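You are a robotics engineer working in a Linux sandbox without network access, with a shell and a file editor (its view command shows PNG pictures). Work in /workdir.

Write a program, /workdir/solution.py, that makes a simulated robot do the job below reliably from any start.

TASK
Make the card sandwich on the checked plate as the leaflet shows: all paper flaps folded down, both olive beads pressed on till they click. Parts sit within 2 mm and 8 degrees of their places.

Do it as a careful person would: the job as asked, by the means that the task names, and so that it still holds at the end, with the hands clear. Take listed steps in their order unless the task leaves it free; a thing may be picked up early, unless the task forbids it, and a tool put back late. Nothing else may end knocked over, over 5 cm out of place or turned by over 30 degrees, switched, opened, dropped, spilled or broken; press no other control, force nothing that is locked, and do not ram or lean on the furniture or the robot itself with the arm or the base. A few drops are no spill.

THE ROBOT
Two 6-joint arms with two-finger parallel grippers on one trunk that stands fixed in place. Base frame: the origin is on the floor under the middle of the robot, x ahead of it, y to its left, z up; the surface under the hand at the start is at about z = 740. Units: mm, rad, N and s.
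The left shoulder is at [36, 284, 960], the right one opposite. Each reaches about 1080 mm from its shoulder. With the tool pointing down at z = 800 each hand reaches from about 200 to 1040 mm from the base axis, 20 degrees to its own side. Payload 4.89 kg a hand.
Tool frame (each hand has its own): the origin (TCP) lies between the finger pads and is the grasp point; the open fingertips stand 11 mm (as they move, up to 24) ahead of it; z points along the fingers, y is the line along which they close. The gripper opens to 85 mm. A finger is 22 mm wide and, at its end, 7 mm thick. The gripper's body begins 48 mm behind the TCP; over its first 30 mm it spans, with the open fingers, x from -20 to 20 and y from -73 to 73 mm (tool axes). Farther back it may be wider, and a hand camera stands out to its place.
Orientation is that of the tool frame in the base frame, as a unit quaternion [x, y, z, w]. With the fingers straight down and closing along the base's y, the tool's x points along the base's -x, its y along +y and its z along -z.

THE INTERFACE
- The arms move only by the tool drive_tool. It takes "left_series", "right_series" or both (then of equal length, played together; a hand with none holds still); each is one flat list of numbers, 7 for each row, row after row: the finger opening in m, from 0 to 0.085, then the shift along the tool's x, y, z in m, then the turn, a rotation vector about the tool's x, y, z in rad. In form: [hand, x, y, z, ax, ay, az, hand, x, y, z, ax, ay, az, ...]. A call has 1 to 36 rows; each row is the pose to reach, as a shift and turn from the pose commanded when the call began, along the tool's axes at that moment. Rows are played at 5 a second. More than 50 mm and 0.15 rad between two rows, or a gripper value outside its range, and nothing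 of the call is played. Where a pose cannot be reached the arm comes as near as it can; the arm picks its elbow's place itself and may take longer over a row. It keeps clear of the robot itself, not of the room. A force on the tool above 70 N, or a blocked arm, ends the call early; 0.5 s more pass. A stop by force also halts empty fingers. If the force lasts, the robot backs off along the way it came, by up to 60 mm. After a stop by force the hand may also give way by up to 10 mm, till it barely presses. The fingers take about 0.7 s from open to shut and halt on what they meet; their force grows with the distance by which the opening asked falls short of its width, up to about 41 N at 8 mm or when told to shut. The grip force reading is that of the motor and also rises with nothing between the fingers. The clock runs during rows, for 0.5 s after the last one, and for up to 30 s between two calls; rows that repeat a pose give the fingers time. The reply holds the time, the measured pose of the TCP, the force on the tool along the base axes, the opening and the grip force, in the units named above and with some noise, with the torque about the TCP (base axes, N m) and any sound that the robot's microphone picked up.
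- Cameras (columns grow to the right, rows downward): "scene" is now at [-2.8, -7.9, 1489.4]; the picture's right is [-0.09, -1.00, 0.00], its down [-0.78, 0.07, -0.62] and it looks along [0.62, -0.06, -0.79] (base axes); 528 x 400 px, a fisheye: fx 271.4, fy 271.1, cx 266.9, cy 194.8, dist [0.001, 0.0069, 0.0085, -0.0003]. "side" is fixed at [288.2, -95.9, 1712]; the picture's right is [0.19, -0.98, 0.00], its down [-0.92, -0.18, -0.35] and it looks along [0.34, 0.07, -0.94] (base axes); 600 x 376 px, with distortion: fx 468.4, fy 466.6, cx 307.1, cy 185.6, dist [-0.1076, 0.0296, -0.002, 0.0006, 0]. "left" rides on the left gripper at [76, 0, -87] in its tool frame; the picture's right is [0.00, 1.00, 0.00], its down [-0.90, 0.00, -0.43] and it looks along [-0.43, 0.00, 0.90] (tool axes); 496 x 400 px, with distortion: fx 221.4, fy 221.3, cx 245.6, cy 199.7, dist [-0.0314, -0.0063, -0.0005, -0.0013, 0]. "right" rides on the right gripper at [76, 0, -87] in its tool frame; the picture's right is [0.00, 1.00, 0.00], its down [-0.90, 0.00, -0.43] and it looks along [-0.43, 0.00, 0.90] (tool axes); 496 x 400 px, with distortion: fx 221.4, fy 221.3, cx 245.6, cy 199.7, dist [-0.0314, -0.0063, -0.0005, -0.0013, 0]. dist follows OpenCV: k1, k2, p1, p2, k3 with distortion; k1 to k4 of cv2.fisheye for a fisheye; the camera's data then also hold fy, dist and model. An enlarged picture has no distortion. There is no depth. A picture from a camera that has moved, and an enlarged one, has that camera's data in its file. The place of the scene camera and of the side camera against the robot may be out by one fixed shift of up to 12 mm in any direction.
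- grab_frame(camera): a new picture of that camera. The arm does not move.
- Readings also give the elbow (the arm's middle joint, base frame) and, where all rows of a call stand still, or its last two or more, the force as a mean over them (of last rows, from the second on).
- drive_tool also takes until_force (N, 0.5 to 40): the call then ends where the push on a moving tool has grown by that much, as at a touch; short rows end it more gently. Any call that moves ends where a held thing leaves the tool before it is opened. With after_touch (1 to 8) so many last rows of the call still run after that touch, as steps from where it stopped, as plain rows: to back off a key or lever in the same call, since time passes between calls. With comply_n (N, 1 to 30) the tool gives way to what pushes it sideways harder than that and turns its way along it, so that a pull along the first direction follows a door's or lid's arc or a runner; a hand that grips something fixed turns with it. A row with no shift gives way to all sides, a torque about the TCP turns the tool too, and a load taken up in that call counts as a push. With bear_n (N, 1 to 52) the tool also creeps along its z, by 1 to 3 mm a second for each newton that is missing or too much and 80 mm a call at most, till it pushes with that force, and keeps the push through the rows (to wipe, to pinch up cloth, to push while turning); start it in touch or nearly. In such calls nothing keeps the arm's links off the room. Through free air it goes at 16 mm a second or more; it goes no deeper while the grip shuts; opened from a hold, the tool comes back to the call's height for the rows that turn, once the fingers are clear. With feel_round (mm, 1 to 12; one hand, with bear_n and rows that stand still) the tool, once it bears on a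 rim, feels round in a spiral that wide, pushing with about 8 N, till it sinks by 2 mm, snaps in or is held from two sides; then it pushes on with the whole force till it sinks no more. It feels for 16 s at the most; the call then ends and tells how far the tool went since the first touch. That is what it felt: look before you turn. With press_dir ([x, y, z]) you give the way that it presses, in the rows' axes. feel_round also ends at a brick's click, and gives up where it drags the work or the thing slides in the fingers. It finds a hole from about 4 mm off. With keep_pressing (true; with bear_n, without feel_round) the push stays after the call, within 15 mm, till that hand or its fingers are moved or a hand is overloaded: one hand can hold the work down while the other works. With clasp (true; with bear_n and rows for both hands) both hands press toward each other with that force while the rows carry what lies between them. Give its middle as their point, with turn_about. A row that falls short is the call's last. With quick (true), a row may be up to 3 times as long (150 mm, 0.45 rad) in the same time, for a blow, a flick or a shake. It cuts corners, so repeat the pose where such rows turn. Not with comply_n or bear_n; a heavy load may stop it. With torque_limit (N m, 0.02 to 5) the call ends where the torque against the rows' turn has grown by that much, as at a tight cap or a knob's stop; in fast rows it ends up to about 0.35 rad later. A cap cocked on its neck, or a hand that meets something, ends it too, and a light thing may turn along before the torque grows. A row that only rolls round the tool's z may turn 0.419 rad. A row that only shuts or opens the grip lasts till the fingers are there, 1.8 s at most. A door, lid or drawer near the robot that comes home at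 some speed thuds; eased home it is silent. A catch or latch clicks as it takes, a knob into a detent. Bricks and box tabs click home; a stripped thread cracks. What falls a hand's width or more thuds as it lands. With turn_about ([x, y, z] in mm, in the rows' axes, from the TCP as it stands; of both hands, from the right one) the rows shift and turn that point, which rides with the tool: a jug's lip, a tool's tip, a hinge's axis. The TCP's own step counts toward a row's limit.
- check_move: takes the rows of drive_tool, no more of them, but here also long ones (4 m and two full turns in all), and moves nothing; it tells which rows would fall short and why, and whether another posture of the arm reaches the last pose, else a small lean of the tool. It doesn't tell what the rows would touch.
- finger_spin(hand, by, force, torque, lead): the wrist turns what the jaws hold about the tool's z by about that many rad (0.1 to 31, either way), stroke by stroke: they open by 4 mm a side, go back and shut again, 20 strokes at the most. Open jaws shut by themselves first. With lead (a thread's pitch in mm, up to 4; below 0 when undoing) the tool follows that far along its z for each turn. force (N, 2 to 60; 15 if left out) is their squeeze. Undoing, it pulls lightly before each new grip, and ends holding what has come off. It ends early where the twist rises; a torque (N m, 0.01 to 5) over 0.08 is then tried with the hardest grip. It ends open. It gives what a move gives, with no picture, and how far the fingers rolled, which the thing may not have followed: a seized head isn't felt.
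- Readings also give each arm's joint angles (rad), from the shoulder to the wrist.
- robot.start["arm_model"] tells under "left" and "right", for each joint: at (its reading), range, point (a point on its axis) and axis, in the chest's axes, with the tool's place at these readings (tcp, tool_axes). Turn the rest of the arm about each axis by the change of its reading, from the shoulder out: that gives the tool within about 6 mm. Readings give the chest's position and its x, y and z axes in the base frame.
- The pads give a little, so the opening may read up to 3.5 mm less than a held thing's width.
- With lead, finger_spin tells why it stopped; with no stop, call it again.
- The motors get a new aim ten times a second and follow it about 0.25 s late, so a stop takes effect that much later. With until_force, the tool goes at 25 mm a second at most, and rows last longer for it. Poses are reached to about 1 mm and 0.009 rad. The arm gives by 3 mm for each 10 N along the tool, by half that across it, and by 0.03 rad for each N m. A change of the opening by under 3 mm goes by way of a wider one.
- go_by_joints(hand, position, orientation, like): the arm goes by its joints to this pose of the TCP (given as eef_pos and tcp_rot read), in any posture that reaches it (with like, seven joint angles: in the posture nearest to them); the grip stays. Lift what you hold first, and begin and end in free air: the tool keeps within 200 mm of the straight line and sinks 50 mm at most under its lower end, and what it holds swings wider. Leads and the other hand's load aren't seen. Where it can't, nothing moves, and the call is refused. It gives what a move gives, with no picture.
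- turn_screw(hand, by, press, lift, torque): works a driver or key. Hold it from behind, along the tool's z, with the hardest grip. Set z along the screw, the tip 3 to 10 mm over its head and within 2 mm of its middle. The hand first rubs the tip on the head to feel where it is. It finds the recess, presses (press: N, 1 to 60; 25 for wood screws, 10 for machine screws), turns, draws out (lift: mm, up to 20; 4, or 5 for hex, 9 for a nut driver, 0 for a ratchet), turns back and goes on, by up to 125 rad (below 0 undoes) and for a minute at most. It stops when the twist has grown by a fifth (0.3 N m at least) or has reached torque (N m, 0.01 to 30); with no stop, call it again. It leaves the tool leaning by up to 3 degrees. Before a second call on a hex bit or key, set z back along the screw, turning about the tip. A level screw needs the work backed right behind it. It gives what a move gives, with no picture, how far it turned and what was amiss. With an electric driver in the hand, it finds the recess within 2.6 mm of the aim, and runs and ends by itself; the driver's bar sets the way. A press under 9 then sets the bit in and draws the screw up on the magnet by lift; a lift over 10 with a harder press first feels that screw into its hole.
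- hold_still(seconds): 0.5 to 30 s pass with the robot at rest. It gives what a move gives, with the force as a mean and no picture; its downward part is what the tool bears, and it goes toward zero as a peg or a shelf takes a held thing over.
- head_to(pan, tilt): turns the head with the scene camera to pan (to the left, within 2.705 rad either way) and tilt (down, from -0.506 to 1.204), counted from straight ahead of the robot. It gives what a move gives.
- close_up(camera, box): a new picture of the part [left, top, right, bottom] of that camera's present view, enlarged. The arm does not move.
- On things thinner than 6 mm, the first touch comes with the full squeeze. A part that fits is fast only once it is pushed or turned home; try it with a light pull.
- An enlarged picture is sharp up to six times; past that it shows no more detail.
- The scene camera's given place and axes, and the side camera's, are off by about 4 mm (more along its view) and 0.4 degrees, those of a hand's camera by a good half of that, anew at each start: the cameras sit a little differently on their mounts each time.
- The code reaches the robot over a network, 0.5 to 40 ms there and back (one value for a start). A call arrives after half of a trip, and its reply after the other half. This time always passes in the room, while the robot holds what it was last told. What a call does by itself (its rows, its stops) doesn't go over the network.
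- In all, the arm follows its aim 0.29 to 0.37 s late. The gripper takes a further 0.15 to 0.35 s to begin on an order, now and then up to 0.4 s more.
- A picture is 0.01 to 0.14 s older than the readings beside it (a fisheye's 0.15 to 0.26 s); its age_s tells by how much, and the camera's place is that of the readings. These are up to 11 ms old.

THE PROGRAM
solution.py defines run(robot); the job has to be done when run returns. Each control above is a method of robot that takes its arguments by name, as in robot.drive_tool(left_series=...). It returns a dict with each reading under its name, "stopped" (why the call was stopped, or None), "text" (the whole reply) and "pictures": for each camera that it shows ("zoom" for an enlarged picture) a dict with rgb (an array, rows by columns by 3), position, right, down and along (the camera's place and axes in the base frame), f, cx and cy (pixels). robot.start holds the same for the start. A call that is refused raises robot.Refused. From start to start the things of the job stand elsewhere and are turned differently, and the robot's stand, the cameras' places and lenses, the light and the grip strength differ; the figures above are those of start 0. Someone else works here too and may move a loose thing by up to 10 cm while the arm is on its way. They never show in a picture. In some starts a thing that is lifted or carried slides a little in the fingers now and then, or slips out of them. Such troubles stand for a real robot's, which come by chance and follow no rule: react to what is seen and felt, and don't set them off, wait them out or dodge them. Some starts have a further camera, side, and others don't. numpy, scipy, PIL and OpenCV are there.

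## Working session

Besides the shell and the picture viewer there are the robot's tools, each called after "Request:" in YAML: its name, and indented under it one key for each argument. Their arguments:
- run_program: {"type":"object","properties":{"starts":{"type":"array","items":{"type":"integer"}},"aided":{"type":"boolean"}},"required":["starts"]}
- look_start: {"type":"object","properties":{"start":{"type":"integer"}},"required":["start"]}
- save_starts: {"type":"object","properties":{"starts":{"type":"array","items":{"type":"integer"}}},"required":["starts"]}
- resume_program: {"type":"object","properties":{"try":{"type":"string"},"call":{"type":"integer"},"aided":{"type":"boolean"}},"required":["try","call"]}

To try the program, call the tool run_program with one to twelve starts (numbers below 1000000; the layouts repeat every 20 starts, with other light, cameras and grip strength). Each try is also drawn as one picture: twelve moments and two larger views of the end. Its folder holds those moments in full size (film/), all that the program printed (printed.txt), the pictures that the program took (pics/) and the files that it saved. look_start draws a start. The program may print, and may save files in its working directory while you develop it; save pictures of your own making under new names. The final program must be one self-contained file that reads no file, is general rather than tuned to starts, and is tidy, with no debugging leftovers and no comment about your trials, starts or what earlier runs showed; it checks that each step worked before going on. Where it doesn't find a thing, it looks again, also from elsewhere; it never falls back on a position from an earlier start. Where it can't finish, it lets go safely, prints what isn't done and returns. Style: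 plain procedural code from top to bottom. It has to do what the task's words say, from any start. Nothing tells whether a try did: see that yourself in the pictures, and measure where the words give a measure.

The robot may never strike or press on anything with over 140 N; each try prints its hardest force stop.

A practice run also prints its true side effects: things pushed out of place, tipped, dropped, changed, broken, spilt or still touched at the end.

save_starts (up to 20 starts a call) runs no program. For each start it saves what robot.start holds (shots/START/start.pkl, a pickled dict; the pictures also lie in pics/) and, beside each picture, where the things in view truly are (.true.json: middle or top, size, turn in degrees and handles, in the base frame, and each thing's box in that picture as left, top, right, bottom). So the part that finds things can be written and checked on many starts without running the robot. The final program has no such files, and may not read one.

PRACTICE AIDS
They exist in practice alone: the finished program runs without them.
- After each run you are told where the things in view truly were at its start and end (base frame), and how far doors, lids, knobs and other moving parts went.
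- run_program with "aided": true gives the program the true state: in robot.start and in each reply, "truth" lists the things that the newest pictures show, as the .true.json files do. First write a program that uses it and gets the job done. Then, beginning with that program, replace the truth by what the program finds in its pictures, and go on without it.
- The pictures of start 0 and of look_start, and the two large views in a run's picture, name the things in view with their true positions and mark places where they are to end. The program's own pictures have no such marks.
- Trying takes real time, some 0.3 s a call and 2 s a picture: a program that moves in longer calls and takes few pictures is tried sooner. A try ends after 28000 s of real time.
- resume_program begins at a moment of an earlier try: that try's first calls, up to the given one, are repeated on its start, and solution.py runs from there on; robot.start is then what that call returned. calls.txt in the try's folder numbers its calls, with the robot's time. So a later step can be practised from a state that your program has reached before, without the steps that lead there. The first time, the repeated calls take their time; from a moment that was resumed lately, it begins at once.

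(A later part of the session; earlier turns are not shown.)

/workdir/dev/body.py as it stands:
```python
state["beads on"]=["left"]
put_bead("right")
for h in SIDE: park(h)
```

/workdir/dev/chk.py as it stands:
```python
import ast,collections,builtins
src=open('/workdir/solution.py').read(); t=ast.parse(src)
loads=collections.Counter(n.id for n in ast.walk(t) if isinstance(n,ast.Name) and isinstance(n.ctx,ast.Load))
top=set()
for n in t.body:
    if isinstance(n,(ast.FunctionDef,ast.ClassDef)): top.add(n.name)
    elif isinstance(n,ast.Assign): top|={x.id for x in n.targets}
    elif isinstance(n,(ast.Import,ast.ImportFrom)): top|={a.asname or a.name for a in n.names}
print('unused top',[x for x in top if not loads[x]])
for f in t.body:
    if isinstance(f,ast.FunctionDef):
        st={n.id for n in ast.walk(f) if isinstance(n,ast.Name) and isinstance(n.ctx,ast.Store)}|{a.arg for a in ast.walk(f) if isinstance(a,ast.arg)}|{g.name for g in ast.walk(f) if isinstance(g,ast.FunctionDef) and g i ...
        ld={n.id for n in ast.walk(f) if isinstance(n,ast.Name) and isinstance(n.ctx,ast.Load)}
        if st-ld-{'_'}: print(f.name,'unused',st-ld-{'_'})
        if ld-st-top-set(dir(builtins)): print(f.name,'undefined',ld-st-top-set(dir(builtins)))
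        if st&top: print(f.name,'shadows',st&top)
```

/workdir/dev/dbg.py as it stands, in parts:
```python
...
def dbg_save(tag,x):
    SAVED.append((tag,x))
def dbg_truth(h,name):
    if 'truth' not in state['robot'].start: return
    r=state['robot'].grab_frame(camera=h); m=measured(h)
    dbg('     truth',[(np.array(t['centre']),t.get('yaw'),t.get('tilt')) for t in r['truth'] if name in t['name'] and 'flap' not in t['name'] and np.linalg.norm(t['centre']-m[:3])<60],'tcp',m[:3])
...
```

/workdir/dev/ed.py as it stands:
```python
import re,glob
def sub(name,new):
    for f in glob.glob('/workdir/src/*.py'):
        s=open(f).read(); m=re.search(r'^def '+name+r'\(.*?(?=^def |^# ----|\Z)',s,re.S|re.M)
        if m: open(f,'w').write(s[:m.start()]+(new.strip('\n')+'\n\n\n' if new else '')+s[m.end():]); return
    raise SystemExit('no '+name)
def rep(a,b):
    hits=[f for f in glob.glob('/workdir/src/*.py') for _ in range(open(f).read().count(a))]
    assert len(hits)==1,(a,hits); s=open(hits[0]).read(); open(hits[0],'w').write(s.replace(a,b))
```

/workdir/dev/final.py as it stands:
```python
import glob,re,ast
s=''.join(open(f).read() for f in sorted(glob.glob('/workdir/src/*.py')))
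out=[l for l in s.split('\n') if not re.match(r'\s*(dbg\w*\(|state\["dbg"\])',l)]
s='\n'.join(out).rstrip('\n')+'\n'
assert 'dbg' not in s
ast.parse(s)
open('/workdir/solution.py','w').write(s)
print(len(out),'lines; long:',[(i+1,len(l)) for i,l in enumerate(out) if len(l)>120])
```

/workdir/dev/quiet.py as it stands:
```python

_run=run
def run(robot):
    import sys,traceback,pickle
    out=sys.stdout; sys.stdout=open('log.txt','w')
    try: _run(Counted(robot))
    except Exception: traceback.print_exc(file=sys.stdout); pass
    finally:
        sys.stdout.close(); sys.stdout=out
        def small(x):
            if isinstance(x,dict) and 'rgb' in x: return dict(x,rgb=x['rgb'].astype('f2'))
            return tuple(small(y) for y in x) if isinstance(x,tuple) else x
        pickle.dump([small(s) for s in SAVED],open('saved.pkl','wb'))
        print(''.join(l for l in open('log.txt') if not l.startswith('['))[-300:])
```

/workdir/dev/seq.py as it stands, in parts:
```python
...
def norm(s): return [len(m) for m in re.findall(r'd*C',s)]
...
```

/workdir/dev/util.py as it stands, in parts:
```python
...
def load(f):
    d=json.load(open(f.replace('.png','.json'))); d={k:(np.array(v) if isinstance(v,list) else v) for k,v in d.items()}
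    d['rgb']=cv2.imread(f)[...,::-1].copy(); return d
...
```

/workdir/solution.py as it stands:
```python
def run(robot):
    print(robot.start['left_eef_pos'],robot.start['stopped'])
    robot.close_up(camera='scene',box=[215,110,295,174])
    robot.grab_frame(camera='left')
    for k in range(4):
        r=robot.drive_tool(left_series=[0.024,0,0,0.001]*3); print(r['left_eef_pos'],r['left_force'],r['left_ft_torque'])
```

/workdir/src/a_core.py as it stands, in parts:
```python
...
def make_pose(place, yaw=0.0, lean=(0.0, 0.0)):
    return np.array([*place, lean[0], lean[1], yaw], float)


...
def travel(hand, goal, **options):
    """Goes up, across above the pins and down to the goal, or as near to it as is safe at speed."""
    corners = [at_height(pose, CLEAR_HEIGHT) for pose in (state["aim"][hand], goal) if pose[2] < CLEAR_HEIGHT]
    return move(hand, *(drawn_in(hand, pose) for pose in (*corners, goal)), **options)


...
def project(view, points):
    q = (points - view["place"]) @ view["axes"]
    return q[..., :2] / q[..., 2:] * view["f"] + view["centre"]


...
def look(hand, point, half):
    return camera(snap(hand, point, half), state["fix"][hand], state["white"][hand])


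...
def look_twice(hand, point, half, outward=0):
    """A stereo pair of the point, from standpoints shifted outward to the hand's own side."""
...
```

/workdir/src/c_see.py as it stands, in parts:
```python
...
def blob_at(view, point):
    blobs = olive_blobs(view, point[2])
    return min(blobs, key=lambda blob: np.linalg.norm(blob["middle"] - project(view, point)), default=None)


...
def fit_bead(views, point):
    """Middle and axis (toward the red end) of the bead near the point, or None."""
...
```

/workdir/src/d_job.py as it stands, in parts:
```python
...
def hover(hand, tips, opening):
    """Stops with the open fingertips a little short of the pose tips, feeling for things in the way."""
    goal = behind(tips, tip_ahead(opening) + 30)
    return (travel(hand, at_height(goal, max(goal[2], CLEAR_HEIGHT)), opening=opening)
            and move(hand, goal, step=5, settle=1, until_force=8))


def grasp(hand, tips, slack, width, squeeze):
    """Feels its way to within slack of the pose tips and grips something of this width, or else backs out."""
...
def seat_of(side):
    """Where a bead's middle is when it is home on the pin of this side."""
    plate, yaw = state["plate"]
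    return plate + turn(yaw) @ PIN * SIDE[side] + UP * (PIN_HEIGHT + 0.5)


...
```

```bash
cd /workdir; cat src/c_see.py
```

```text
# ---------------------------------------------------------------- searching the table

def stitch(views, middle, half, grain):
    """Blends views, favouring the darker exposures, into one that seems taken from far above."""
    points = lattice(middle, LEVEL, half, grain)
    total, weights = 0.0, 1e-9
    for view in views:
        pixels, rgb = project(view, points), colours(view, points)
        inside = np.clip(np.minimum(pixels, view["rgb"].shape[1::-1] - pixels).min(2, keepdims=True), 0, 40)
        weight = inside * (300 / (rgb.sum(2, keepdims=True) + 30)) ** 6
        total, weights = total + rgb * weight, weights + weight
    return {"rgb": (total / weights).astype(np.float32), "middle": middle, "place": middle + UP * 1e5,
            "axes": np.array([[0.0, 1, 0], [1, 0, 0], [0, 0, -1]]), "f": 1e5 / grain,
            "centre": (np.array(points.shape[1::-1]) - 1) / 2}


def survey(standpoint):
    """Maps the table round the plate, each hand taking its own side."""
    centre = state["centre"]
    for hand, side in SIDE.items():
        travel(use(hand), make_pose(centre + np.multiply(standpoint, [1, side, 1])), opening=85, settle=2)
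        views = [look(hand, centre + [x, y * side, 0], 100) for x in (-170, 0, 180) for y in (40, 220, 420)]
        state["maps"][hand] = stitch(views, centre + [35, 240 * side, 0], MAP_HALF, 0.5)
        dbg_save("map", state["maps"][hand])


def likely_places(spot, name):
    """Yields where to look for a thing: first by the maps at hand, then by new ones from other standpoints."""
    for standpoint in [None, (-30, 190, 350), (-10, 130, 330), (-90, 270, 330)]:
        if standpoint:
            survey(standpoint)
            state["visited"] = []
        ranked = best_apart([place for view in state["maps"].values() for place in spot(view, name)])
        places = [point for _, point in ranked
                  if not any(name == sought and np.linalg.norm(point - seen) < 20 for sought, seen in state["visited"])]
        for point in places[:8 if standpoint else 1]:
            state["visited"].append((name, point))
            yield point


def hand_for(point):
    """The hand on the point's side of the plate, unless the other one reaches it better."""
    above, leftward = make_pose(point + UP * 115), point[1] - state["centre"][1]
    return min(SIDE, key=lambda hand: (overreach(hand, above), -SIDE[hand] * leftward))


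def search(spot, measure, name, expected=()):
    """Looks closely at the expected and then the likely places. Returns the hand that looked and what it measured."""
    for point in itertools.chain(expected, likely_places(spot, name)):
        hand = use(hand_for(point))
        found = measure(hand, point, name)
        if found:
            return hand, *found
    raise Unfinished(f"the {name} was not found")


def best_apart(places):
    """Sorts (cost, point, ...) entries by cost and drops those close to a better one."""
    kept = []
    for place in sorted(places, key=lambda entry: entry[0]):
        if all(np.linalg.norm(place[1] - other[1]) > 20 for other in kept):
            kept.append(place)
    return kept


def clutter(view, points):
    """How much the view's colours change across a grid of points."""
    light = np.log(cv2.GaussianBlur(colours(view, points), (0, 0), 1.0) + 25)
    return np.linalg.norm(np.concatenate(np.gradient(light, axis=(0, 1)), 2), axis=2)


def clear_grip(view, middle, axis, opening, tried):
    """The yaw, and the offset along the fingers' width, at which both fingers come down on plain ground."""
    local = lattice(0, LEVEL, 32, 0.5)
    points, radius = local + middle - UP * 5, np.linalg.norm(local, axis=2)
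    colour = tint(cv2.GaussianBlur(colours(view, points), (0, 0), 2.0))
    strange = np.linalg.norm(colour - np.median(colour[abs(radius - 13) < 1], 0), axis=2)
    obstacle = (np.clip(strange - 0.05, 0, 0.1) + np.clip(clutter(view, points) - 0.03, 0, 0.1)) * (radius > 12)

    def cost(grip):
        yaw, offset = grip
        x, y, _ = np.moveaxis(local @ turn(yaw), 2, 0)
        fingers = (abs(x - offset) < 13) & (abs(y) > 7) & (abs(y) < opening / 2 + 9)
        awkward = 0.002 * abs(yaw) if axis[2] > 0.9 else 0.01 * abs(wrap(yaw - heading(axis), np.pi)) ** 0.5
        repeats = sum(abs(wrap(yaw - old_yaw, np.pi)) < 0.3 and offset == old for old_yaw, old in tried)
        return obstacle[fingers].mean() + awkward + 0.0004 * abs(offset) + 0.02 * repeats

    yaws = wrap(np.arange(12) * np.pi / 12 + heading(axis), np.pi)
    dbg("grips", [(round(np.degrees(g[0])), g[1], round(float(cost(g)), 4)) for g in sorted(itertools.product(yaws, (0, -5, 5)), key=cost)[:4]])
    return min(itertools.product(yaws, (0, -5, 5)), key=cost)


# ---------------------------------------------------------------- seeing cards

def ring_scores(flat, grain):
    """How well the edges round each point of a flattened picture form a punched hole, up to 1."""
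    light = np.log(cv2.GaussianBlur(flat, (0, 0), 1.0) + 25)
    gx, gy = np.gradient(light, grain, axis=(0, 1))
    xx, yy, xy = (gx * gx).sum(2), (gy * gy).sum(2), (gx * gy).sum(2)
    total = xx + yy + 0.002 / grain ** 2
    offsets = lattice(0, LEVEL, HOLE_RADIUS + 4 * grain, grain)
    ring = np.exp(-0.5 * ((np.linalg.norm(offsets, axis=2) - HOLE_RADIUS) / grain) ** 2)
    ring, angle = ring / ring.sum(), 2 * np.arctan2(offsets[..., 1], offsets[..., 0])
    return (cv2.filter2D((xx - yy) / total, -1, ring * np.cos(angle))
            + cv2.filter2D(2 * xy / total, -1, ring * np.sin(angle)))


def find_holes(view, middle, axes, half, grain=0.2):
    """Pairs of holes a pin span apart in the given plane, as (score, two points), best first."""
    points = lattice(middle, axes, half, grain)
    score = ring_scores(colours(view, points), grain)
    peaks = (score == ndimage.maximum_filter(score, int(4 / grain))) & (score > 0.3)
    sides = [(np.roll(score, 1, k)[peaks], np.roll(score, -1, k)[peaks]) for k in (0, 1)]
    holes, score = points[peaks], score[peaks]
    for axis, (before, after) in zip(axes.T, sides):
        holes += np.outer((after - before) / (2 * score - before - after + 1e-9), axis * grain / 2)
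    misfit = abs(np.linalg.norm(holes[:, None] - holes, axis=2) - PIN_SPAN)
    pairs = [(score[i] + score[j] - 0.05 * misfit[i, j], holes[[i, j]]) for i, j in np.argwhere(np.triu(misfit < 5))]
    return sorted(pairs, key=lambda pair: -pair[0])


def card_yaw(holes):
    plate_yaw = state["plate"][1]
    return plate_yaw + wrap(heading(holes[0] - holes[1]) - heading(PIN) - plate_yaw, np.pi)


def unlikeness(view, middle, axes):
    """For each card's name, how little the colours at this pose look like that card."""
    local = lattice(0, LEVEL, 36, 0.5)
    rgb = colours(view, middle + local @ axes.T)
    radius = np.linalg.norm(local, axis=2)
    face = (abs(radius - 20.5) < 1.5) | (abs(radius - 11.25) < 0.75)
    beyond = (abs(local[..., :2]) - [30, 28.5]).max(2)
    rim = (abs(beyond - 2.5) < 1.5) & (abs(local[..., :2]).min(2) < 16)
    seen = np.r_[tint(rgb[radius < 8]).mean(0), tint(rgb[face]).mean(0)]
    crust = np.log((np.median(rgb[rim, 0]) + 5) / (np.median(rgb[face, 0]) + 5))
    state["dbg"] = (seen, round(crust, 2))
    return {name: np.linalg.norm(seen - card["tint"]) / (0.5 + np.linalg.norm(card["tint"]))
            + 0.2 * abs(crust - card.get("crust", crust)) for name, card in CARDS.items()}


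def likest(view, middle, axes):
    """The entry of CARDS that the view shows at this pose; empty if it shows none."""
    costs = unlikeness(view, middle, axes)
    dbg("   shows", state["dbg"], [(n, round(float(costs[n]), 2)) for n in sorted(costs, key=costs.get)[:2]])
    name = min(costs, key=costs.get)
    return CARDS[name] if costs[name] < 0.4 else {}


def spot_card(view, name):
    """Places on a map that may hold this card, as (cost, point)."""
    pairs = find_holes(view, view["middle"], LEVEL, MAP_HALF, 0.5)
    return [(unlikeness(view, middle, turn(card_yaw(holes)))[name] + 0.2 * cost, middle)
            for cost, middle, holes in best_apart([(-score, holes.mean(0), holes) for score, holes in pairs])]


def fit_holes(views, point):
    """The two holes of the card near the point, in space, or None. Both views are lined up on them.

    Level planes are tried before slanted ones.
    """
    fits = []
    leans = [np.zeros(3)] + [turn(k * np.pi / 4)[:, 0] * slant for slant in (0.33, 0.66, 1.0, 1.3) for k in range(8)]
    for plane in Rotation.from_rotvec(leans).as_matrix():
        for (score, holes), (other_score, others) in itertools.product(*(find_holes(view, point, plane, 48)[:4]
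                                                                         for view in views)):
            if (holes[0] - holes[1]) @ (others[0] - others[1]) < 0:
                others = others[::-1]
            spots, misses = zip(*(triangulate(views, pair) for pair in zip(holes, others)))
            misfit = sum(misses) + abs(np.linalg.norm(spots[0] - spots[1]) - PIN_SPAN)
            if score + other_score > 1.7 and misfit < 2 and TABLE - 5 < spots[0][2] < TABLE + 100:
                fits.append((score + other_score - 0.3 * misfit, np.array(spots), (holes, others)))
        if any(fit[0] > 2.8 for fit in fits):
            break
    dbg("holes", [round(float(f[0]), 2) for f in fits])
    _, spots, sightings = max(fits, key=lambda fit: fit[0], default=(0, None, ()))
    for view, seen in zip(views, sightings):
        view["centre"] = view["centre"] + (project(view, seen) - project(view, spots)).mean(0)
    return spots


def card_axes(views, holes):
    """The card's axes: of the planes through its holes, the one where both views show the same details, or None."""
    def details(view, axes):
        light = np.log(colours(view, lattice(holes.mean(0), axes, 28, 0.5)) + 25)
        return unit(np.tanh((cv2.GaussianBlur(light, (0, 0), 1) - cv2.GaussianBlur(light, (0, 0), 4)) / 0.03).ravel())

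    flat, line = turn(card_yaw(holes)), unit(holes[0] - holes[1])
    rising = Rotation.from_rotvec(unit(np.cross(line, UP)) * np.arcsin(line[2])).as_matrix() @ flat
    options = Rotation.from_rotvec(np.outer(np.radians(np.arange(-75, 76)), line)).as_matrix() @ rising
    matches = [details(views[0], axes) @ details(views[1], axes) for axes in options]
    best = options[np.argmax(matches)]
    dbg("match", max(matches))
    if max(matches) < 0.55 or best[2, 2] < 0.2:
        return None
    return best if best[2, 2] < np.cos(0.1) else flat


def measure_card(hand, point, name):
    """Middle and axes of the named card's face, if it lies near the point or leans on a pin there."""
    plate = state["plate"][0]
    raised = np.r_[point[:2], plate[2] + 35] if np.linalg.norm(point - plate) < PLATE_RADIUS else point
    for spot, outward in [(point, 0), (raised, 95), (raised, -95)]:
        views = look_twice(hand, spot, 50, outward)
        holes = fit_holes(views, spot)
        dbg("card", name, spot, None if holes is None else holes.mean(0)); dbg_save("card", (name, spot, *views))
        axes = None if holes is None else card_axes(views, holes)
        dbg("lean", axes is not None and np.degrees(lean_to(axes[:, 2])))
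        if axes is not None and any(likest(view, holes.mean(0), axes) is CARDS[name] for view in views):
            return holes.mean(0), axes
    return None


# ---------------------------------------------------------------- seeing beads

def patches(mask):
    """The pixels of each connected patch of the mask."""
    labels, _ = ndimage.label(mask)
    return [np.argwhere(labels[box] == label)[:, ::-1] + [box[1].start, box[0].start]
            for label, box in enumerate(ndimage.find_objects(labels), 1)]


def olive_blobs(view, height):
    """The olive blobs about as large as a bead, each with its pixels per mm and the pixels of its red end."""
    rgb = cv2.GaussianBlur(view["rgb"], (0, 0), 1.2)
    red, blue = np.moveaxis(tint(rgb), 2, 0)
    olive = (blue < -0.3) & (red < 0.03) & (rgb[..., 1] < 170)
    reds, blobs = patches((red > 0.45) & (blue > -0.5)), []
    for pixels in patches(ndimage.binary_opening(ndimage.binary_fill_holes(olive), iterations=2)):
        middle = pixels.mean(0)
        scale = view["f"] / np.linalg.norm(on_level(view, middle, height) - view["place"])
        if 80 < len(pixels) / scale ** 2 < 700:
            caps = [spot for spot in reds if len(spot) > scale ** 2 and np.hypot(*(spot - middle).T).max() < 14 * scale]
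            cap = max(caps, key=lambda spot: rgb[spot[:, 1], spot[:, 0], 0].mean(), default=pixels[:0])
            outline = cv2.convexHull(np.r_[pixels, cap].astype(np.float32))[:, 0]
            blobs.append({"middle": middle, "outline": outline, "scale": scale, "cap": cap})
    return blobs


def blob_at(view, point):
    blobs = olive_blobs(view, point[2])
    return min(blobs, key=lambda blob: np.linalg.norm(blob["middle"] - project(view, point)), default=None)


def bead_misfit(view, blob, middle, axis):
    """By how many mm a bead at this pose differs from the blob, in outline and in its red end."""
    angles = np.linspace(0, 2 * np.pi, 24, endpoint=False)
    circle = np.stack([np.cos(angles), np.sin(angles)], 1)
    across = circle @ Rotation.from_rotvec(lean_to(axis)).as_matrix()[:, :2].T
    surface = middle + BEAD[:, :1, None] * across + BEAD[:, 1:, None] * axis
    outline = (project(view, surface) @ circle.T).max((0, 1)) - (blob["outline"] @ circle.T).max(0)
    if len(blob["cap"]):
        cap = 0.3 * np.linalg.norm(project(view, middle + CAP_HEIGHT * axis) - blob["cap"].mean(0)) / blob["scale"]
    else:
        cap = 10 * max(0.0, axis @ unit(view["place"] - middle) - 0.1)
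    return np.r_[(outline - 0.7 * outline.mean()) / blob["scale"], cap]


def fit_bead(views, point):
    """Middle and axis (toward the red end) of the bead near the point, or None."""
    blobs = [blob_at(view, point) for view in views]
    if None in blobs:
        return None
    sights = list(zip(views, blobs))
    middle, miss = triangulate(views, [on_level(view, blob["middle"], point[2]) for view, blob in sights])
    dbg("blob", point, middle, miss, [round(len(b["cap"]) / b["scale"] ** 2) for b in blobs])
    if miss > 2 or not TABLE < middle[2] < TABLE + 105:
        return None
    if all(len(blob["cap"]) > 15 * blob["scale"] ** 2 for blob in blobs):
        cap, miss = triangulate(views, [on_level(view, blob["cap"].mean(0), point[2]) for view, blob in sights])
        dbg("cap", cap - CAP_HEIGHT * UP, cap - middle, miss)
        if miss < 1 and cap[2] > middle[2] + 3 and unit(cap - middle)[2] > 0.8:
            return cap - CAP_HEIGHT * UP, UP

    def misfit(x):
        errors = [bead_misfit(view, blob, x[:3], unit(x[3:])) for view, blob in sights]
        return np.concatenate([*errors, [x[3:] @ x[3:] - 1]])

    fit = min((least_squares(misfit, np.r_[middle, axis], loss="soft_l1", f_scale=0.5, max_nfev=30)
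               for axis in (*LEVEL[:2], *-LEVEL[:2])), key=lambda result: result.cost)
    dbg("bead", fit.x, abs(fit.fun).mean(), np.median(fit.fun))
    return (fit.x[:3], unit(fit.x[3:])) if abs(fit.fun).mean() < 0.6 else None


def spot_beads(view, _):
    """Places on a map that may hold a bead. The stack and the leaflet's printed olives, far back, come last."""
    plate = state["plate"][0]
    places = [on_level(view, blob["middle"], plate[2]) for blob in olive_blobs(view, plate[2])]
    return [(place[0] - plate[0] if np.linalg.norm(place - plate) > PLATE_RADIUS else 215, place) for place in places]


def measure_bead(hand, point, _):
    """Middle and axis of a loose bead near the point, or None."""
    views = look_twice(hand, point, 40)
    bead = fit_bead(views, point)
    dbg_save("bead", (point, *views))
    if not bead:
        return None
    printed = bead[0][0] > state["leaflet"] and bead[0][2] > TABLE + 24
    done = any(np.linalg.norm(bead[0] - seat_of(side)) < 8 for side in state["beads on"])
    return None if printed or done else bead
```

```bash
cd /workdir; head -c 28000 src/d_job.py
```

```text
# ---------------------------------------------------------------- gripping

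def holding(hand):
    return read(hand, "opening") > state["opening"][hand] + 2.5


def hover(hand, tips, opening):
    """Stops with the open fingertips a little short of the pose tips, feeling for things in the way."""
    goal = behind(tips, tip_ahead(opening) + 30)
    return (travel(hand, at_height(goal, max(goal[2], CLEAR_HEIGHT)), opening=opening)
            and move(hand, goal, step=5, settle=1, until_force=8))


def grasp(hand, tips, slack, width, squeeze):
    """Feels its way to within slack of the pose tips and grips something of this width, or else backs out."""
    start, opening = state["aim"][hand].copy(), state["opening"][hand]
    goal = behind(tips, tip_ahead(opening))
    if not move(hand, behind(goal, 20), goal, step=2.5, until_force=4):
        move(hand, behind(measured(hand), 0.7))
    if np.linalg.norm((measured(hand) - goal)[:3]) < slack:
        set_fingers(hand, width + 3)
        play(hand, [state["aim"][hand]] * 3, [width - 0.5, width - squeeze, width - squeeze])
        dbg_st(hand, "grip")
        if holding(hand):
            state["source"] = measured(hand)
            return True
        set_fingers(hand, opening)
    move(hand, start, step=15)
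    return False


def carrying(hand, point, target, rotation):
    """The tool's pose that turns what it holds by the rotation and brings its point to the target."""
    here = measured(hand)
    return pose_of(target + rotation @ (here[:3] - point), rotation @ axes_of(here), here[5])


def centred(hand, point):
    """Where the shutting fingers have pushed the point."""
    here = measured(hand)
    across = axes_of(here)[:, 1]
    return point - across * (across @ (point - here[:3]))


def let_go(hand):
    """Opens the fingers a little and draws them back."""
    set_fingers(hand, min(85.0, read(hand, "opening") + 10))
    move(hand, behind(state["aim"][hand], 25), step=15)


def set_down(hand, pose):
    """Lowers what the hand holds till it rests, about where the tool is at this pose, and lets go."""
    if holding(hand) and travel(hand, shifted(pose, UP * 20), step=25):
        move(hand, shifted(pose, UP * -30), step=1.5, until_force=3)
    let_go(hand)


# ---------------------------------------------------------------- cards

def card_grip(hand, card, axes, tried):
    """Swing, width and offset along the edge of the best grip that is unlike those tried in vain."""
    # Tiles are best held by their near and far edges, where no flap pops over before its turn.
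    best = np.pi / 2 * ("crust" in card)
    eighths, offsets = (range(-4, 5), (0, -7, 7)) if "round" in card else ((-4, 0, 4), (0, -12, 12, -22, 22))

    def swing(angle):
        return card.get("skew", 0) - SIDE[hand] * angle

    def cost(grip):
        angle, offset = grip
        camera_low, askew, _ = axes[2] @ turn(swing(angle))
        alike = sum(np.exp(-np.hypot(wrap(angle - old[0], np.pi) / 0.5, (offset - old[1]) / 15)) for old in tried[1:])
        return abs(askew) + 0.4 * max(camera_low, 0) + 0.06 * abs(angle - best) + 0.005 * abs(offset) + alike

    angle, offset = min(itertools.product(np.multiply(eighths, np.pi / 8), offsets), key=cost)
    tried.append((angle, offset))
    return swing(angle), np.hypot(card["size"][0] * np.sin(angle), card["size"][1] * np.cos(angle)), offset


def pick_card(hand, name, middle, axes, tried):
    """Grips the card by two edges, if it is still in its place. Returns how it sits in the hand, or None."""
    card = CARDS[name]
    flaps, squeeze = (9, 4) if "crust" in card else (0, 10)
    for _ in range(4):
        spare = 6 if tried else 16
        swing, width, offset = card_grip(hand, card, axes, tried)
        tool = axes @ turn(swing) @ TOOL_DOWN
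        tips = pose_of(middle + tool @ [offset, 0, card["size"][2] + OVERHANG], tool, swing)
        if not hover(hand, tips, min(85.0, width + flaps + spare)):
            continue
        pairs = find_holes(look(hand, middle, 40), middle, axes, 25)[:3]
        dbg("again", [(round(float(s), 2), p.mean(0) - middle) for s, p in pairs[:1]]); dbg_truth(hand, name)
        if not any(np.linalg.norm(holes.mean(0) - middle) < 2 for _, holes in pairs):
            return None
        if grasp(hand, tips, OVERHANG + 2.5, width, squeeze):
            here = measured(hand)
            hold = (centred(hand, middle) - here[:3]) @ axes_of(here), axes_of(here).T @ axes
            hold = held_card(hand, hold, [1.0, 1.0, 0.7, 0.1, 0.02])
            if hold:
                tried.clear()
            else:
                let_go(hand)
            return hold
    return None


def held_card(hand, hold, leeway):
    """Corrects the held card's middle and axes, in the tool frame, by where its holes show. None if they don't.

    The leeway tells how readily the card may have gone along the tool's x, y and z, and about its z and y.
    """
    here = measured(hand)
    tool = axes_of(here)
    middle = here[:3] + tool @ hold[0]
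    view = look(hand, middle, 36)
    dbg_save("held", (middle, tool @ hold[1], view))

    def slid(x):
        return hold[0] + x[:3], Rotation.from_euler("zy", x[3:]).as_matrix() @ hold[1]

    def misfit(x, holes):
        place, axes = slid(x)
        error = project(view, here[:3] + (place + [PIN, -PIN] @ axes.T) @ tool.T) - project(view, holes)
        return np.r_[error.ravel() / view["f"] * 1500, np.arcsinh(x / leeway)]

    pairs = [holes if (holes[0] - holes[1]) @ tool @ hold[1] @ PIN > 0 else holes[::-1]
             for _, holes in find_holes(view, middle, tool @ hold[1], 30)[:1]]
    fits = [least_squares(misfit, np.zeros(5), x_scale=leeway, args=[holes]).x for holes in pairs]
    dbg("held", hold[0], [(x[:3], np.degrees(x[3:])) for x in fits])
    return next((slid(x) for x in fits if all(abs(x) < [15, 3, 12, 0.2, 0.5])), None)


def on_pin_tips(hand, hold, thickness):
    """The tool's pose at which the held card lies level on the pins' tips, its holes over them."""
    plate, yaw = state["plate"]
    tool = turn(yaw) @ hold[1].T
    return pose_of(plate + UP * (PIN_HEIGHT + thickness) - tool @ hold[0], tool, state["aim"][hand][5])


def thread_card(hand, hold, thickness, top):
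    """Slides the held card down the pins to just above the height top. Returns whether it is on them."""
    travel(hand, shifted(on_pin_tips(hand, hold, thickness), UP * 14), step=25, settle=2)
    for _ in range(5):
        hold = holding(hand) and held_card(hand, hold, [0.3, 0.3, 0.6, 0.004, 0.015])
        dbg_truth(hand, "")
        if not hold:
            return False
        if not plate_in_place(hand):
            follow_plate(hand)
            travel(hand, shifted(on_pin_tips(hand, hold, thickness), UP * 14), step=25, settle=2)
            continue
        touching = on_pin_tips(hand, hold, thickness)
        move(hand, shifted(touching, UP * 6), step=3, until_force=6)
        move(hand, shifted(touching, UP * 4), shifted(touching, UP * -8), step=1.5, until_force=4)
        sunk = touching[2] - measured(hand)[2]
        if sunk > 2.5:
            end = at_height(touching, top + 2 + max(hold[0][2] + thickness, tip_ahead(read(hand, "opening"))))
            for _ in range(4):
                if holding(hand) and measured(hand)[2] > end[2] + 3:
                    move(hand, end, step=3, until_force=10)
            return measured(hand)[2] < max(touching[2] - 6, end[2] + 3)
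        hold = hold[0] - UP * sunk, hold[1]
        move(hand, shifted(measured(hand), UP * 14), settle=2)
    return False


def look_at_stack(hand, top):
    """A view of the stack from above, with the middle and axes of its face at the height top."""
    view = follow_plate(hand)
    plate, yaw = state["plate"]
    dbg_save("stack", (np.r_[plate[:2], top], yaw, view))
    return view, np.r_[plate[:2], top], turn(yaw)


def flaps_down(view, face, axes):
    """For the far, left, near and right flap, whether its brown back covers the tile's grey face."""
    def blueness(offset):
        return tint(colours(view, lattice(face + offset, axes, 3, 0.5)))[..., 1].mean()
    return [blueness(axes @ turn(k * np.pi / 2) @ [22.5, 0, 0]) < blueness(0) - 0.1 for k in range(4)]


def lay_card(name, top):
    """Puts the card on the stack, which reaches up to top. Returns the hand that did it."""
    thickness, expected, tried = CARDS[name]["size"][2], [], []
    for _ in range(10):
        hand, middle, axes = search(spot_card, measure_card, name, expected)
        hold, expected = pick_card(hand, name, middle, axes, tried), [middle]
        if not hold:
            continue
        threaded = thread_card(hand, hold, thickness, top)
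        if not holding(hand):
            expected = [np.r_[measured(hand)[:2], state["centre"][2]]]
        if threaded:
            let_go(hand)
        else:
            set_down(hand, state["source"])
        view, face, axes = look_at_stack(hand, top + thickness)
        dbg("on stack", threaded, unlikeness(view, face, axes)[name])
        if unlikeness(view, face, axes)[name] < (0.3 if threaded else 0.15):
            loose = not threaded and measure_card(hand, face, name)
            if not loose or np.linalg.norm(loose[0] - face) < 3:
                return hand
    raise Unfinished(f"the {name} could not be put on the pins")


def fold_flaps(hand, name, top):
    """Pinches each pair of flaps inward and presses them down onto the face at the height top."""
    length, width, _ = CARDS[name]["size"]
    for height in (5, 5, 3, 7):
        for swing, span in [(0, width), (-SIDE[hand] * np.pi / 2, length)]:
            plate, yaw = state["plate"]
            tips = make_pose([*plate[:2], top + height], yaw + swing)
            hover(hand, at_height(tips, plate[2] + PIN_HEIGHT - 15), 85)
            if not plate_in_place(hand):
                break
            move(hand, behind(tips, tip_ahead(85)), step=10)
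            set_fingers(hand, span - 20)
            move(hand, at_height(tips, top - 3 + tip_ahead(span - 20)), step=2, settle=2)
            dbg_st(hand, "fold")
        if all(flaps_down(*look_at_stack(hand, top))):
            return
    raise Unfinished(f"the flaps of the {name} did not stay down")


# ---------------------------------------------------------------- beads

def free_patch(side):
    """The middle of a bare patch of table between the robot and the plate."""
    points = lattice(state["centre"] + [-185, 40 * SIDE[side], -PLATE_HEIGHT], LEVEL, (60, 220), 1.0)
    left, right = (clutter(state["maps"][hand], points) for hand in SIDE)
    busy = ndimage.maximum_filter(np.where(points[..., 1] > state["centre"][1], left, right), (90, 160))
    cost = busy + 2e-4 * np.linalg.norm(points - points.mean((0, 1)), axis=2)
    return points[np.unravel_index(cost.argmin(), cost.shape)]


def grip_bead(hand, middle, tips, opening):
    """Grips the bead with the fingertips at the pose tips, if it is still in its place."""
    if not hover(hand, tips, opening):
        return False
    view = look(hand, middle, 25)
    blob = blob_at(view, middle)
    dbg("again", blob and (blob["middle"] - project(view, middle)) / blob["scale"]); dbg_truth(hand, "bead")
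    if blob is None or np.linalg.norm(blob["middle"] - project(view, middle)) > 4 * blob["scale"]:
        return False
    return grasp(hand, tips, 7, 16, 12)


def pick_bead(hand, middle, axis, tried):
    """Grips a bead from above, in a way that has room and was not tried in vain. The tool leans out to a far one."""
    standing = axis[2] > 0.9
    opening, depth = (24, 7) if standing else (27, 6)
    travel(hand, make_pose(middle + [62, 0, 150]), opening=85, settle=2)
    yaw, offset = clear_grip(look(hand, middle, 35), middle, axis, opening, tried)
    tried.append((yaw, offset))
    pitch = min(0.6, overreach(hand, make_pose(middle + UP * 50)) / 240)
    place = middle + turn(yaw) @ [offset, 0, 8 * pitch - depth]
    if grip_bead(hand, middle, make_pose(place, yaw, turn(yaw if standing else 0)[:2, 1] * -pitch), opening):
        tried.clear()
    return not tried


def lay_out(hand, side, middle, axis):
    """Lays the held bead on a bare patch, its red end pointing away from this side. Returns its new place.

    A bead with its red end down is set down at a slant, so that it comes to lie.
    """
    place, yaw = free_patch(side) + UP * 8, measured(hand)[5]
    pointing = heading(axis) if axis[2] > -0.9 else yaw + np.pi
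    swing = wrap(yaw - SIDE[side] * np.pi / 2 - pointing + SIDE[hand] * 0.5) - SIDE[hand] * 0.5 - yaw
    slant = SIDE[side] * axis[2] if axis[2] < -0.4 else 0.0
    pose = carrying(hand, centred(hand, middle), place, Rotation.from_euler("zx", [swing, slant]).as_matrix())
    set_down(hand, make_pose(pose[:3], yaw + swing, pose[3:5]))
    return place


def start_on_pin(hand, side, middle, rotation):
    """Turns the held bead by the rotation and lowers it over the pin's tip, or else puts it back."""
    grip = carrying(hand, centred(hand, middle), np.zeros(3), rotation)
    for _ in range(3):
        travel(hand, shifted(grip, seat_of(side) + UP * 22), step=25, settle=2)
        if not holding(hand):
            break
        if plate_in_place(hand):
            seated, state["clicked"] = shifted(grip, seat_of(side)), False
            dbg_truth(hand, "bead")
            move(hand, shifted(seated, UP * 19), shifted(seated, UP * 3), step=1, until_force=5)
            if holding(hand) and (state["clicked"] or measured(hand)[2] < seated[2] + 7):
                return True
            break
        follow_plate(hand)
    set_down(hand, state["source"])
    return False


def press_home(hand):
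    """Presses the held bead down its pin and lets go. Returns whether it clicked or withstood a light pull."""
    start = state["aim"][hand][2]
    while not state["clicked"] and read(hand, "force")[2] < 15 and state["aim"][hand][2] > start - 12:
        if not move(hand, shifted(state["aim"][hand], UP * -1.5)):
            break
        dbg_st(hand, "press")
    fast = state["clicked"]
    while not fast and state["aim"][hand][2] < start + 2.5 and move(hand, shifted(state["aim"][hand], UP)):
        dbg_st(hand, "pull")
        fast = read(hand, "force")[2] < -3
    let_go(hand)
    dbg_truth(hand, "bead")
    return fast


def seat_of(side):
    """Where a bead's middle is when it is home on the pin of this side."""
    plate, yaw = state["plate"]
    return plate + turn(yaw) @ PIN * SIDE[side] + UP * (PIN_HEIGHT + 0.5)


def put_bead(side):
    """Presses a bead onto the pin on this side, "left" or "right", looking at it again after every move.

    A standing bead goes straight to the pin. A lying one is first laid out on a bare patch, then gripped
    at a slant, swung upright onto the pin, and gripped again from above for pressing.
    """
    expected, patch, tried, fast = [], np.full(3, np.inf), [], False
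    for _ in range(14):
        hand, middle, axis = search(spot_beads, measure_bead, "bead", expected)
        expected, between_pins = [middle], state["plate"][1] - np.pi / 4
        if np.linalg.norm(middle - seat_of(side)) < 6:
            if fast:
                state["beads on"].append(side)
                return
            state["clicked"] = False
            fast = grip_bead(hand, middle, make_pose(middle - UP * 5, between_pins), 27) and press_home(hand)
        elif axis[2] > 0.9:
            if (pick_bead(hand, middle, axis, tried)
                    and start_on_pin(hand, side, middle, turn(between_pins - measured(hand)[5]))):
                fast, expected = press_home(hand), [seat_of(side)]
        elif np.linalg.norm(middle - patch) < 30 and axis[1] * SIDE[side] < -0.9:
            hand, tipping = use(side), lean_to(axis * [1, 1, 0])
            slant = make_pose(middle, heading(-axis), tipping / 3)
            if (grip_bead(hand, middle, shifted(slant, axes_of(slant) @ [-3.5, 0, 4]), 28)
                    and start_on_pin(hand, side, middle, Rotation.from_rotvec(-tipping).as_matrix())):
                let_go(hand)
                fast, expected = state["clicked"], [seat_of(side)]
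        elif pick_bead(hand, middle, axis, tried):
            patch = lay_out(hand, side if axis[2] > -0.9 else hand, middle, axis)
            expected = [patch]
    raise Unfinished(f"no bead could be pressed onto the {side} pin")


# ---------------------------------------------------------------- the job

def make_sandwich(steps):
    """Does the job, striking each step off the list once it is seen to be done."""
    for hand in SIDE:
        park(hand)
    middle, yaw = find_plate()
    for hand in ("right", "left"):
        if not any(calibrate(use(hand), middle, yaw, distance) for distance in (230, 270)):
            raise Unfinished(f"the {hand} camera could not make out the plate")
    state["centre"] = state["plate"][0]
    state["leaflet"] = state["centre"][0] + LEAFLET_GAP
    top = state["centre"][2]
    for name, card in CARDS.items():
        dbg("=====", name); dbg_checkpoint(name.split()[0])
        hand = lay_card(name, top)
        top += card["size"][2]
        steps.remove(name)
        if "crust" in card:
            fold_flaps(hand, name, top)
            top += FLAP_THICKNESS
            steps.remove(f"{name} flaps")
    dbg_checkpoint("beads")
    for side in SIDE:
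        dbg("===== bead", side)
        put_bead(side)
        steps.remove(f"{side} bead")


def run(robot):
    state.update({"robot": robot, "reply": robot.start, "clicked": False, "visited": [], "beads on": [],
                  "fix": {}, "white": {}, "maps": {}, "aim": {hand: np.zeros(6) for hand in SIDE},
                  "opening": dict.fromkeys(SIDE, 85.0), "leaflet": np.inf})
    state["aim"] = {hand: measured(hand) for hand in SIDE}
    state["lens"] = {hand: robot.grab_frame(camera=hand)["pictures"][hand] for hand in SIDE}
    steps = [*CARDS, "pale bread flaps", "dark bread flaps", "left bead", "right bead"]
    try:
        make_sandwich(steps)
    except (Unfinished, robot.Refused, np.linalg.LinAlgError) as trouble:
        print(f"Stopped: {trouble}. Not done: {', '.join(steps)}.")
    for hand in SIDE:
        if holding(hand):
            set_down(hand, state["source"])
        park(hand)
```

```bash
cd /workdir; tail -c +28001 src/d_job.py
```

```text
(no output)
```

```bash
cd /workdir; python - <<'E'
import json,glob
for s in range(0,20):
    f=sorted(glob.glob(f'shots/{s}/pics/*scene*.true.json'))
    if not f: continue
    t=json.load(open(f[0]))
    th=t if isinstance(t,list) else t.get('things',t)
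    if s==0: print(json.dumps(th)[:1500])
    out=[]
    for x in th:
        n=x.get('name','')
        if any(k in n for k in ('bead','olive','leaflet','plate')):
            out.append((n[:14],[round(v) for v in (x.get('middle') or x.get('top'))]))
    print(s,out)
E
cat dev/build.sh; cat dev/sum3.py; cat dev/dbg.py
```

```text
[{"name": "pale bread tile", "centre": [557.0, 115.0, 767.0], "size": [57.0, 60.0, 6.0], "yaw": -90.0, "tilt": 0, "foot_top_z": [764.0, 770.0], "box": [206, 191, 222, 208]}, {"name": "punched lettuce card", "centre": [733.0, -265.0, 766.0], "size": [69.0, 60.0, 3.0], "yaw": -86.0, "tilt": 0, "foot_top_z": [764.0, 767.0], "box": [305, 150, 322, 162]}, {"name": "punched ham card", "centre": [733.0, 195.0, 766.0], "size": [64.0, 57.0, 3.0], "yaw": -96.0, "tilt": 0, "foot_top_z": [764.0, 767.0], "box": [187, 158, 204, 170]}, {"name": "punched cheese card", "centre": [733.0, -160.0, 766.0], "size": [59.0, 59.0, 3.0], "yaw": -82.0, "tilt": 0, "foot_top_z": [764.0, 767.0], "box": [278, 151, 296, 164]}, {"name": "punched onion card", "centre": [645.0, -265.0, 766.0], "size": [56.0, 56.0, 3.0], "yaw": -93.0, "tilt": 0, "foot_top_z": [764.0, 767.0], "box": [311, 167, 326, 178]}, {"name": "dark bread tile", "centre": [557.0, -185.0, 767.0], "size": [57.0, 60.0, 6.0], "yaw": -90.0, "tilt": 0, "foot_top_z": [764.0, 770.0], "box": [293, 185, 312, 200]}, {"name": "punched bacon card", "centre": [645.0, 90.0, 766.0], "size": [66.0, 46.0, 3.0], "yaw": -86.0, "tilt": 0, "foot_top_z": [764.0, 767.0], "box": [212, 173, 231, 186]}, {"name": "punched tomato card", "centre": [733.0, 90.0, 766.0], "size": [58.0, 58.0, 3.0], "yaw": -96.0, "tilt": 0, "foot_top_z": [764.0, 767.0], "box": [215, 157, 230, 168]}, {"name": "punched egg card", "centre": [645.0, 195.0, 766.0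], "size": [62.0, 56.0, 3.0], "yaw
cd /workdir; cat src/*.py dev/dbg.py "$@" dev/quiet.py > solution.py; python -m pyflakes solution.py 2>/dev/null; python -c "import ast;ast.parse(open('solution.py').read())"
import sys,re,glob
n=int(sys.argv[2]) if len(sys.argv)>2 else 600
for f in sorted(glob.glob(f'/workdir/runs/{sys.argv[1]}*/log.txt')):
    print('##',f.split('/')[3]); out=''
    for l in open(f):
        l=re.sub(r'^\[\d+\] +','',l.strip()); l=re.sub(r'array|np.float\d+|[(),]','',l); l=re.sub(r' +',' ',l).replace('[ ','[').replace(' ]',']')
        r0=lambda s:re.sub(r'-?\d+\.\d*',lambda m:str(round(float(m.group()))),s)
        tip=re.search(r'tip ([\d.]+)',l)
        if l.startswith('====='): out+='\n'+l[6:]+':'
        elif l.startswith('DROP'): out=out[:out.rindex(':')+1]+' DROP'+r0(l[l.index('['):])
        elif l.startswith('card'): out+=' | '+r0(l[l.index('] ')+2:])
        elif l.startswith('lean') and '[0. 0. 0.]' not in l.replace('-',''): out+='L'+r0(l[5:]).replace(' 0]',']')
        elif l.startswith('again []'): out+=' gone'
        elif l.startswith('grip '): out+=' grip'+tip.group(1)+'/'+r0(re.search(r'op ([\d.]+ [\d.]+)',l).group(1))
        elif l.startswith('held'): out+=' H'+r0(l[l.index('] ')+2:]).replace('[[0 0 0] [0 0]]','').replace('[[','[').replace(']]',']').replace('] [','|')
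        elif 'stopped' in l: out+=' S'+re.search(r'(\d*)\}',l).group(1)+'@'+tip.group(1)
        elif l.startswith('on stack'): out+=' '+l[9:]
        elif 'heard' in l: out+=' '+l[l.index('heard')+6:-2]
    for l in out.strip().split('\n'): print(l[:n])


np.set_printoptions(precision=2, suppress=True, linewidth=200)
def dbg(*a):
    print(f"[{state.get('reply',{}).get('clock',0):.0f}]", *[round(float(x),3) if isinstance(x,(float,np.floating)) else x for x in a])
def dbg_call(h, options):
    r=state['reply']; heard=[l for l in r['text'].split('\n') if 'heard' in l]
    if r['stopped'] or heard or options: dbg_st(h,'  call '+str(options))
    for l in r['text'].split('\n'):
        if 'out of reach' in l or 'short by' in l: dbg('SHORT',measured(h),l[:200])
def dbg_st(h,tag):
    r=state['reply']; m=measured(h)
    dbg(tag,h[0],m[:3],np.degrees(m[3:]),'tip',round(m[2]-tip_ahead(r[h+'_opening']),1),'F',r[h+'_force'],'op',r[h+'_opening'],r[h+'_grasp_force'],(r['stopped'] or '')[:90],[l for l in r['text'].split('\n') if 'heard' in l])
SAVED=[]
def dbg_save(tag,x):
    SAVED.append((tag,x))
def dbg_truth(h,name):
    if 'truth' not in state['robot'].start: return
    r=state['robot'].grab_frame(camera=h); m=measured(h)
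    dbg('     truth',[(np.array(t['centre']),t.get('yaw'),t.get('tilt')) for t in r['truth'] if name in t['name'] and 'flap' not in t['name'] and np.linalg.norm(t['centre']-m[:3])<60],'tcp',m[:3])
class Counted:
    def __init__(s,r): s._r=r; s.n=0; s.start=r.start; s.Refused=r.Refused
    def __getattr__(s,k):
        f=getattr(s._r,k)
        def g(**kw): s.n+=1; return f(**kw)
        return g
def dbg_checkpoint(tag):
    import pickle
    dbg('CHECKPOINT',tag,state['robot'].n)
    pickle.dump({k:v for k,v in state.items() if k not in('robot','maps')},open(f'state_{tag}.pkl','wb'))Traceback (most recent call last):
  File "<stdin>", line 12, in <module>
TypeError: 'NoneType' object is not iterable
```

View /workdir/start0/pics/000_side.png

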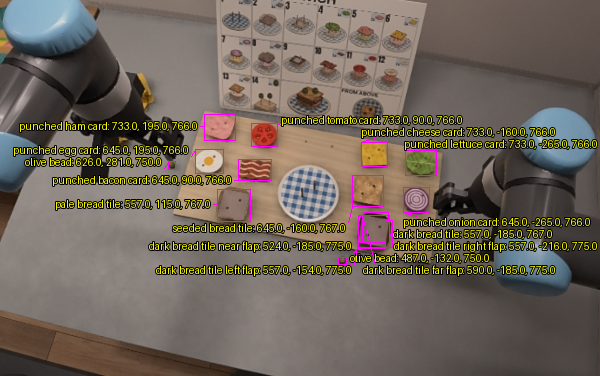

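```bash
cd /workdir/dev; cat > e.py <<'E'
from ed import *
sub('measure_bead','''
def bead_shows(hand, middle):
    """Whether the hand's camera sees a bead at this place."""
    view = look(hand, middle, 25)
    blob = blob_at(view, middle)
    dbg("again", blob and (blob["middle"] - project(view, middle)) / blob["scale"]); dbg_truth(hand, "bead")
    return blob is not None and np.linalg.norm(blob["middle"] - project(view, middle)) < 4 * blob["scale"]


def measure_bead(hand, point, _):
    """Middle and axis of a loose bead near the point, or None."""
    views = look_twice(hand, point, 40)
    bead = fit_bead(views, point)
    dbg_save("bead", (point, *views))
    if not bead or any(np.linalg.norm(bead[0] - seat_of(side)) < 8 for side in state["beads on"]):
        return None
    if bead[0][0] < state["leaflet"]:
        return bead
    # This far back, only its height and a third view tell a bead from the olives printed on the leaflet.
    travel(hand, make_pose(bead[0] + [-60, 0, 115]), settle=2)
    return bead if bead[0][2] < TABLE + 24 and bead_shows(hand, bead[0]) else None
''')
sub('grip_bead','''
def grip_bead(hand, middle, tips, opening):
    """Grips the bead with the fingertips at the pose tips, if it is still in its place."""
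    return hover(hand, tips, opening) and bead_shows(hand, middle) and grasp(hand, tips, 7, 16, 12)
''')
E
python e.py; cat quiet.py; cat seq.py; cat mkres.py; cd ..; python - <<'E'
import json,glob
for s in range(0,20):
    f=sorted(glob.glob(f'shots/{s}/pics/*.true.json'))
    d={}
    for g in f:
        for x in json.load(open(g)):
            n=x.get('name','')
            if any(k in n for k in ('bead','olive','leaflet','plate')):
                d[(n[:14],tuple(round(v) for v in x['centre']))]=1
    print(s,list(d))
E
```

```text
_run=run
def run(robot):
    import sys,traceback,pickle
    out=sys.stdout; sys.stdout=open('log.txt','w')
    try: _run(Counted(robot))
    except Exception: traceback.print_exc(file=sys.stdout); pass
    finally:
        sys.stdout.close(); sys.stdout=out
        def small(x):
            if isinstance(x,dict) and 'rgb' in x: return dict(x,rgb=x['rgb'].astype('f2'))
            return tuple(small(y) for y in x) if isinstance(x,tuple) else x
        pickle.dump([small(s) for s in SAVED],open('saved.pkl','wb'))
        print(''.join(l for l in open('log.txt') if not l.startswith('['))[-300:])
import sys,difflib,glob
def seq(r): return ''.join({'close_up':'C','drive_tool':'d'}.get(l.split()[3],'x') for l in open(glob.glob(f'/workdir/runs/{r}/calls.txt')[0]) if len(l.split())>3)
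import re
def norm(s): return [len(m) for m in re.findall(r'd*C',s)]
for r in sys.argv[1:]: print(r,''.join(str(min(n-1,9)) for n in norm(seq(r))[29:]))
"""mkres.py run body.py : builds a solution that resumes with that run's calibration."""
import sys,subprocess
exec(open('/workdir/dev/off.py').read()); quiet()
import pickle,base64
r=sys.argv[1]
f=f'/workdir/runs/{r}/state_beads.pkl'
if os.path.exists(f): S=pickle.load(open(f,'rb')); S={k:S[k] for k in('fix','white','plate','centre')}
else: calib_from(r); S={k:state[k] for k in('fix','white','plate','centre')}
def lit(x):
    if isinstance(x,dict): return '{'+','.join(f'{k!r}:{lit(v)}' for k,v in x.items())+'}'
    if isinstance(x,tuple): return '('+','.join(map(lit,x))+')'
    if isinstance(x,np.ndarray): return f'np.array({x.tolist()})'
    return repr(float(x))
open('/workdir/dev/_res.py','w').write(f'''

def run(robot):
    state.update({{"robot": robot, "reply": robot.start, "clicked": False, "visited": [], "beads on": [], "maps": {{}}, "aim": {{hand: np.zeros(6) for hand in SIDE}}}})
    state.update({lit(S)})
    state["leaflet"] = state["centre"][0] + LEAFLET_GAP
    state["reply"] = robot.hold_still(seconds=0.5)
    state["aim"] = {{hand: measured(hand) for hand in SIDE}}
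    state["opening"] = {{hand: float(min(85, read(hand, "opening"))) for hand in SIDE}}
    state["lens"] = {{hand: robot.grab_frame(camera=hand)["pictures"][hand] for hand in SIDE}}
'''+''.join('    '+l for l in open(sys.argv[2])))
subprocess.run(['bash','/workdir/dev/build.sh','dev/_res.py'])Traceback (most recent call last):
  File "<stdin>", line 7, in <module>
AttributeError: 'str' object has no attribute 'get'
```

```bash
cd /workdir; python - <<'E'
import json,glob
for s in range(0,20):
    f=sorted(glob.glob(f'shots/{s}/pics/*.true.json'))
    d={}
    for g in f:
        t=json.load(open(g))
        for x in t['things']:
            n=x.get('name','')
            if any(k in n for k in ('bead','olive','leaflet','plate')):
                d[(n[:5],tuple(round(v) for v in x['centre']))]=1
    print(s,list(d))
E
cd dev; python final.py; python chk.py; bash build.sh
```

```text
0 [('olive', (626, 281, 750)), ('olive', (487, -132, 750))]
1 [('olive', (542, -57, 750)), ('olive', (821, -83, 762))]
2 [('olive', (888, 67, 750)), ('olive', (807, -71, 762))]
3 [('olive', (428, -31, 750)), ('olive', (763, 352, 750))]
4 [('olive', (535, -43, 762)), ('olive', (506, -203, 750))]
5 [('olive', (568, -9, 750)), ('olive', (575, -186, 748))]
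6 [('olive', (573, -148, 750)), ('olive', (659, 193, 762))]
7 [('olive', (789, -185, 750)), ('olive', (567, 81, 762))]
8 [('olive', (616, -131, 762)), ('olive', (549, -173, 750))]
9 [('olive', (789, -254, 750)), ('olive', (810, -50, 749))]
10 [('olive', (636, 228, 762)), ('olive', (765, -97, 762))]
11 [('olive', (729, 261, 750)), ('olive', (560, 170, 762))]
12 [('olive', (779, -176, 762)), ('olive', (861, 99, 750))]
13 [('olive', (470, -197, 750)), ('olive', (491, -128, 750))]
14 [('olive', (524, -77, 762)), ('olive', (544, -133, 762))]
15 [('olive', (791, 90, 750)), ('olive', (462, -89, 750))]
16 [('olive', (643, 227, 762)), ('olive', (649, -334, 748))]
17 [('olive', (823, 204, 750)), ('olive', (734, 12, 762))]
18 [('olive', (822, 200, 750)), ('olive', (488, -186, 750))]
19 [('olive', (461, 73, 748)), ('olive', (768, -305, 750))]
1098 lines; long: []
unused top ['run']
run undefined {'trouble'}
```

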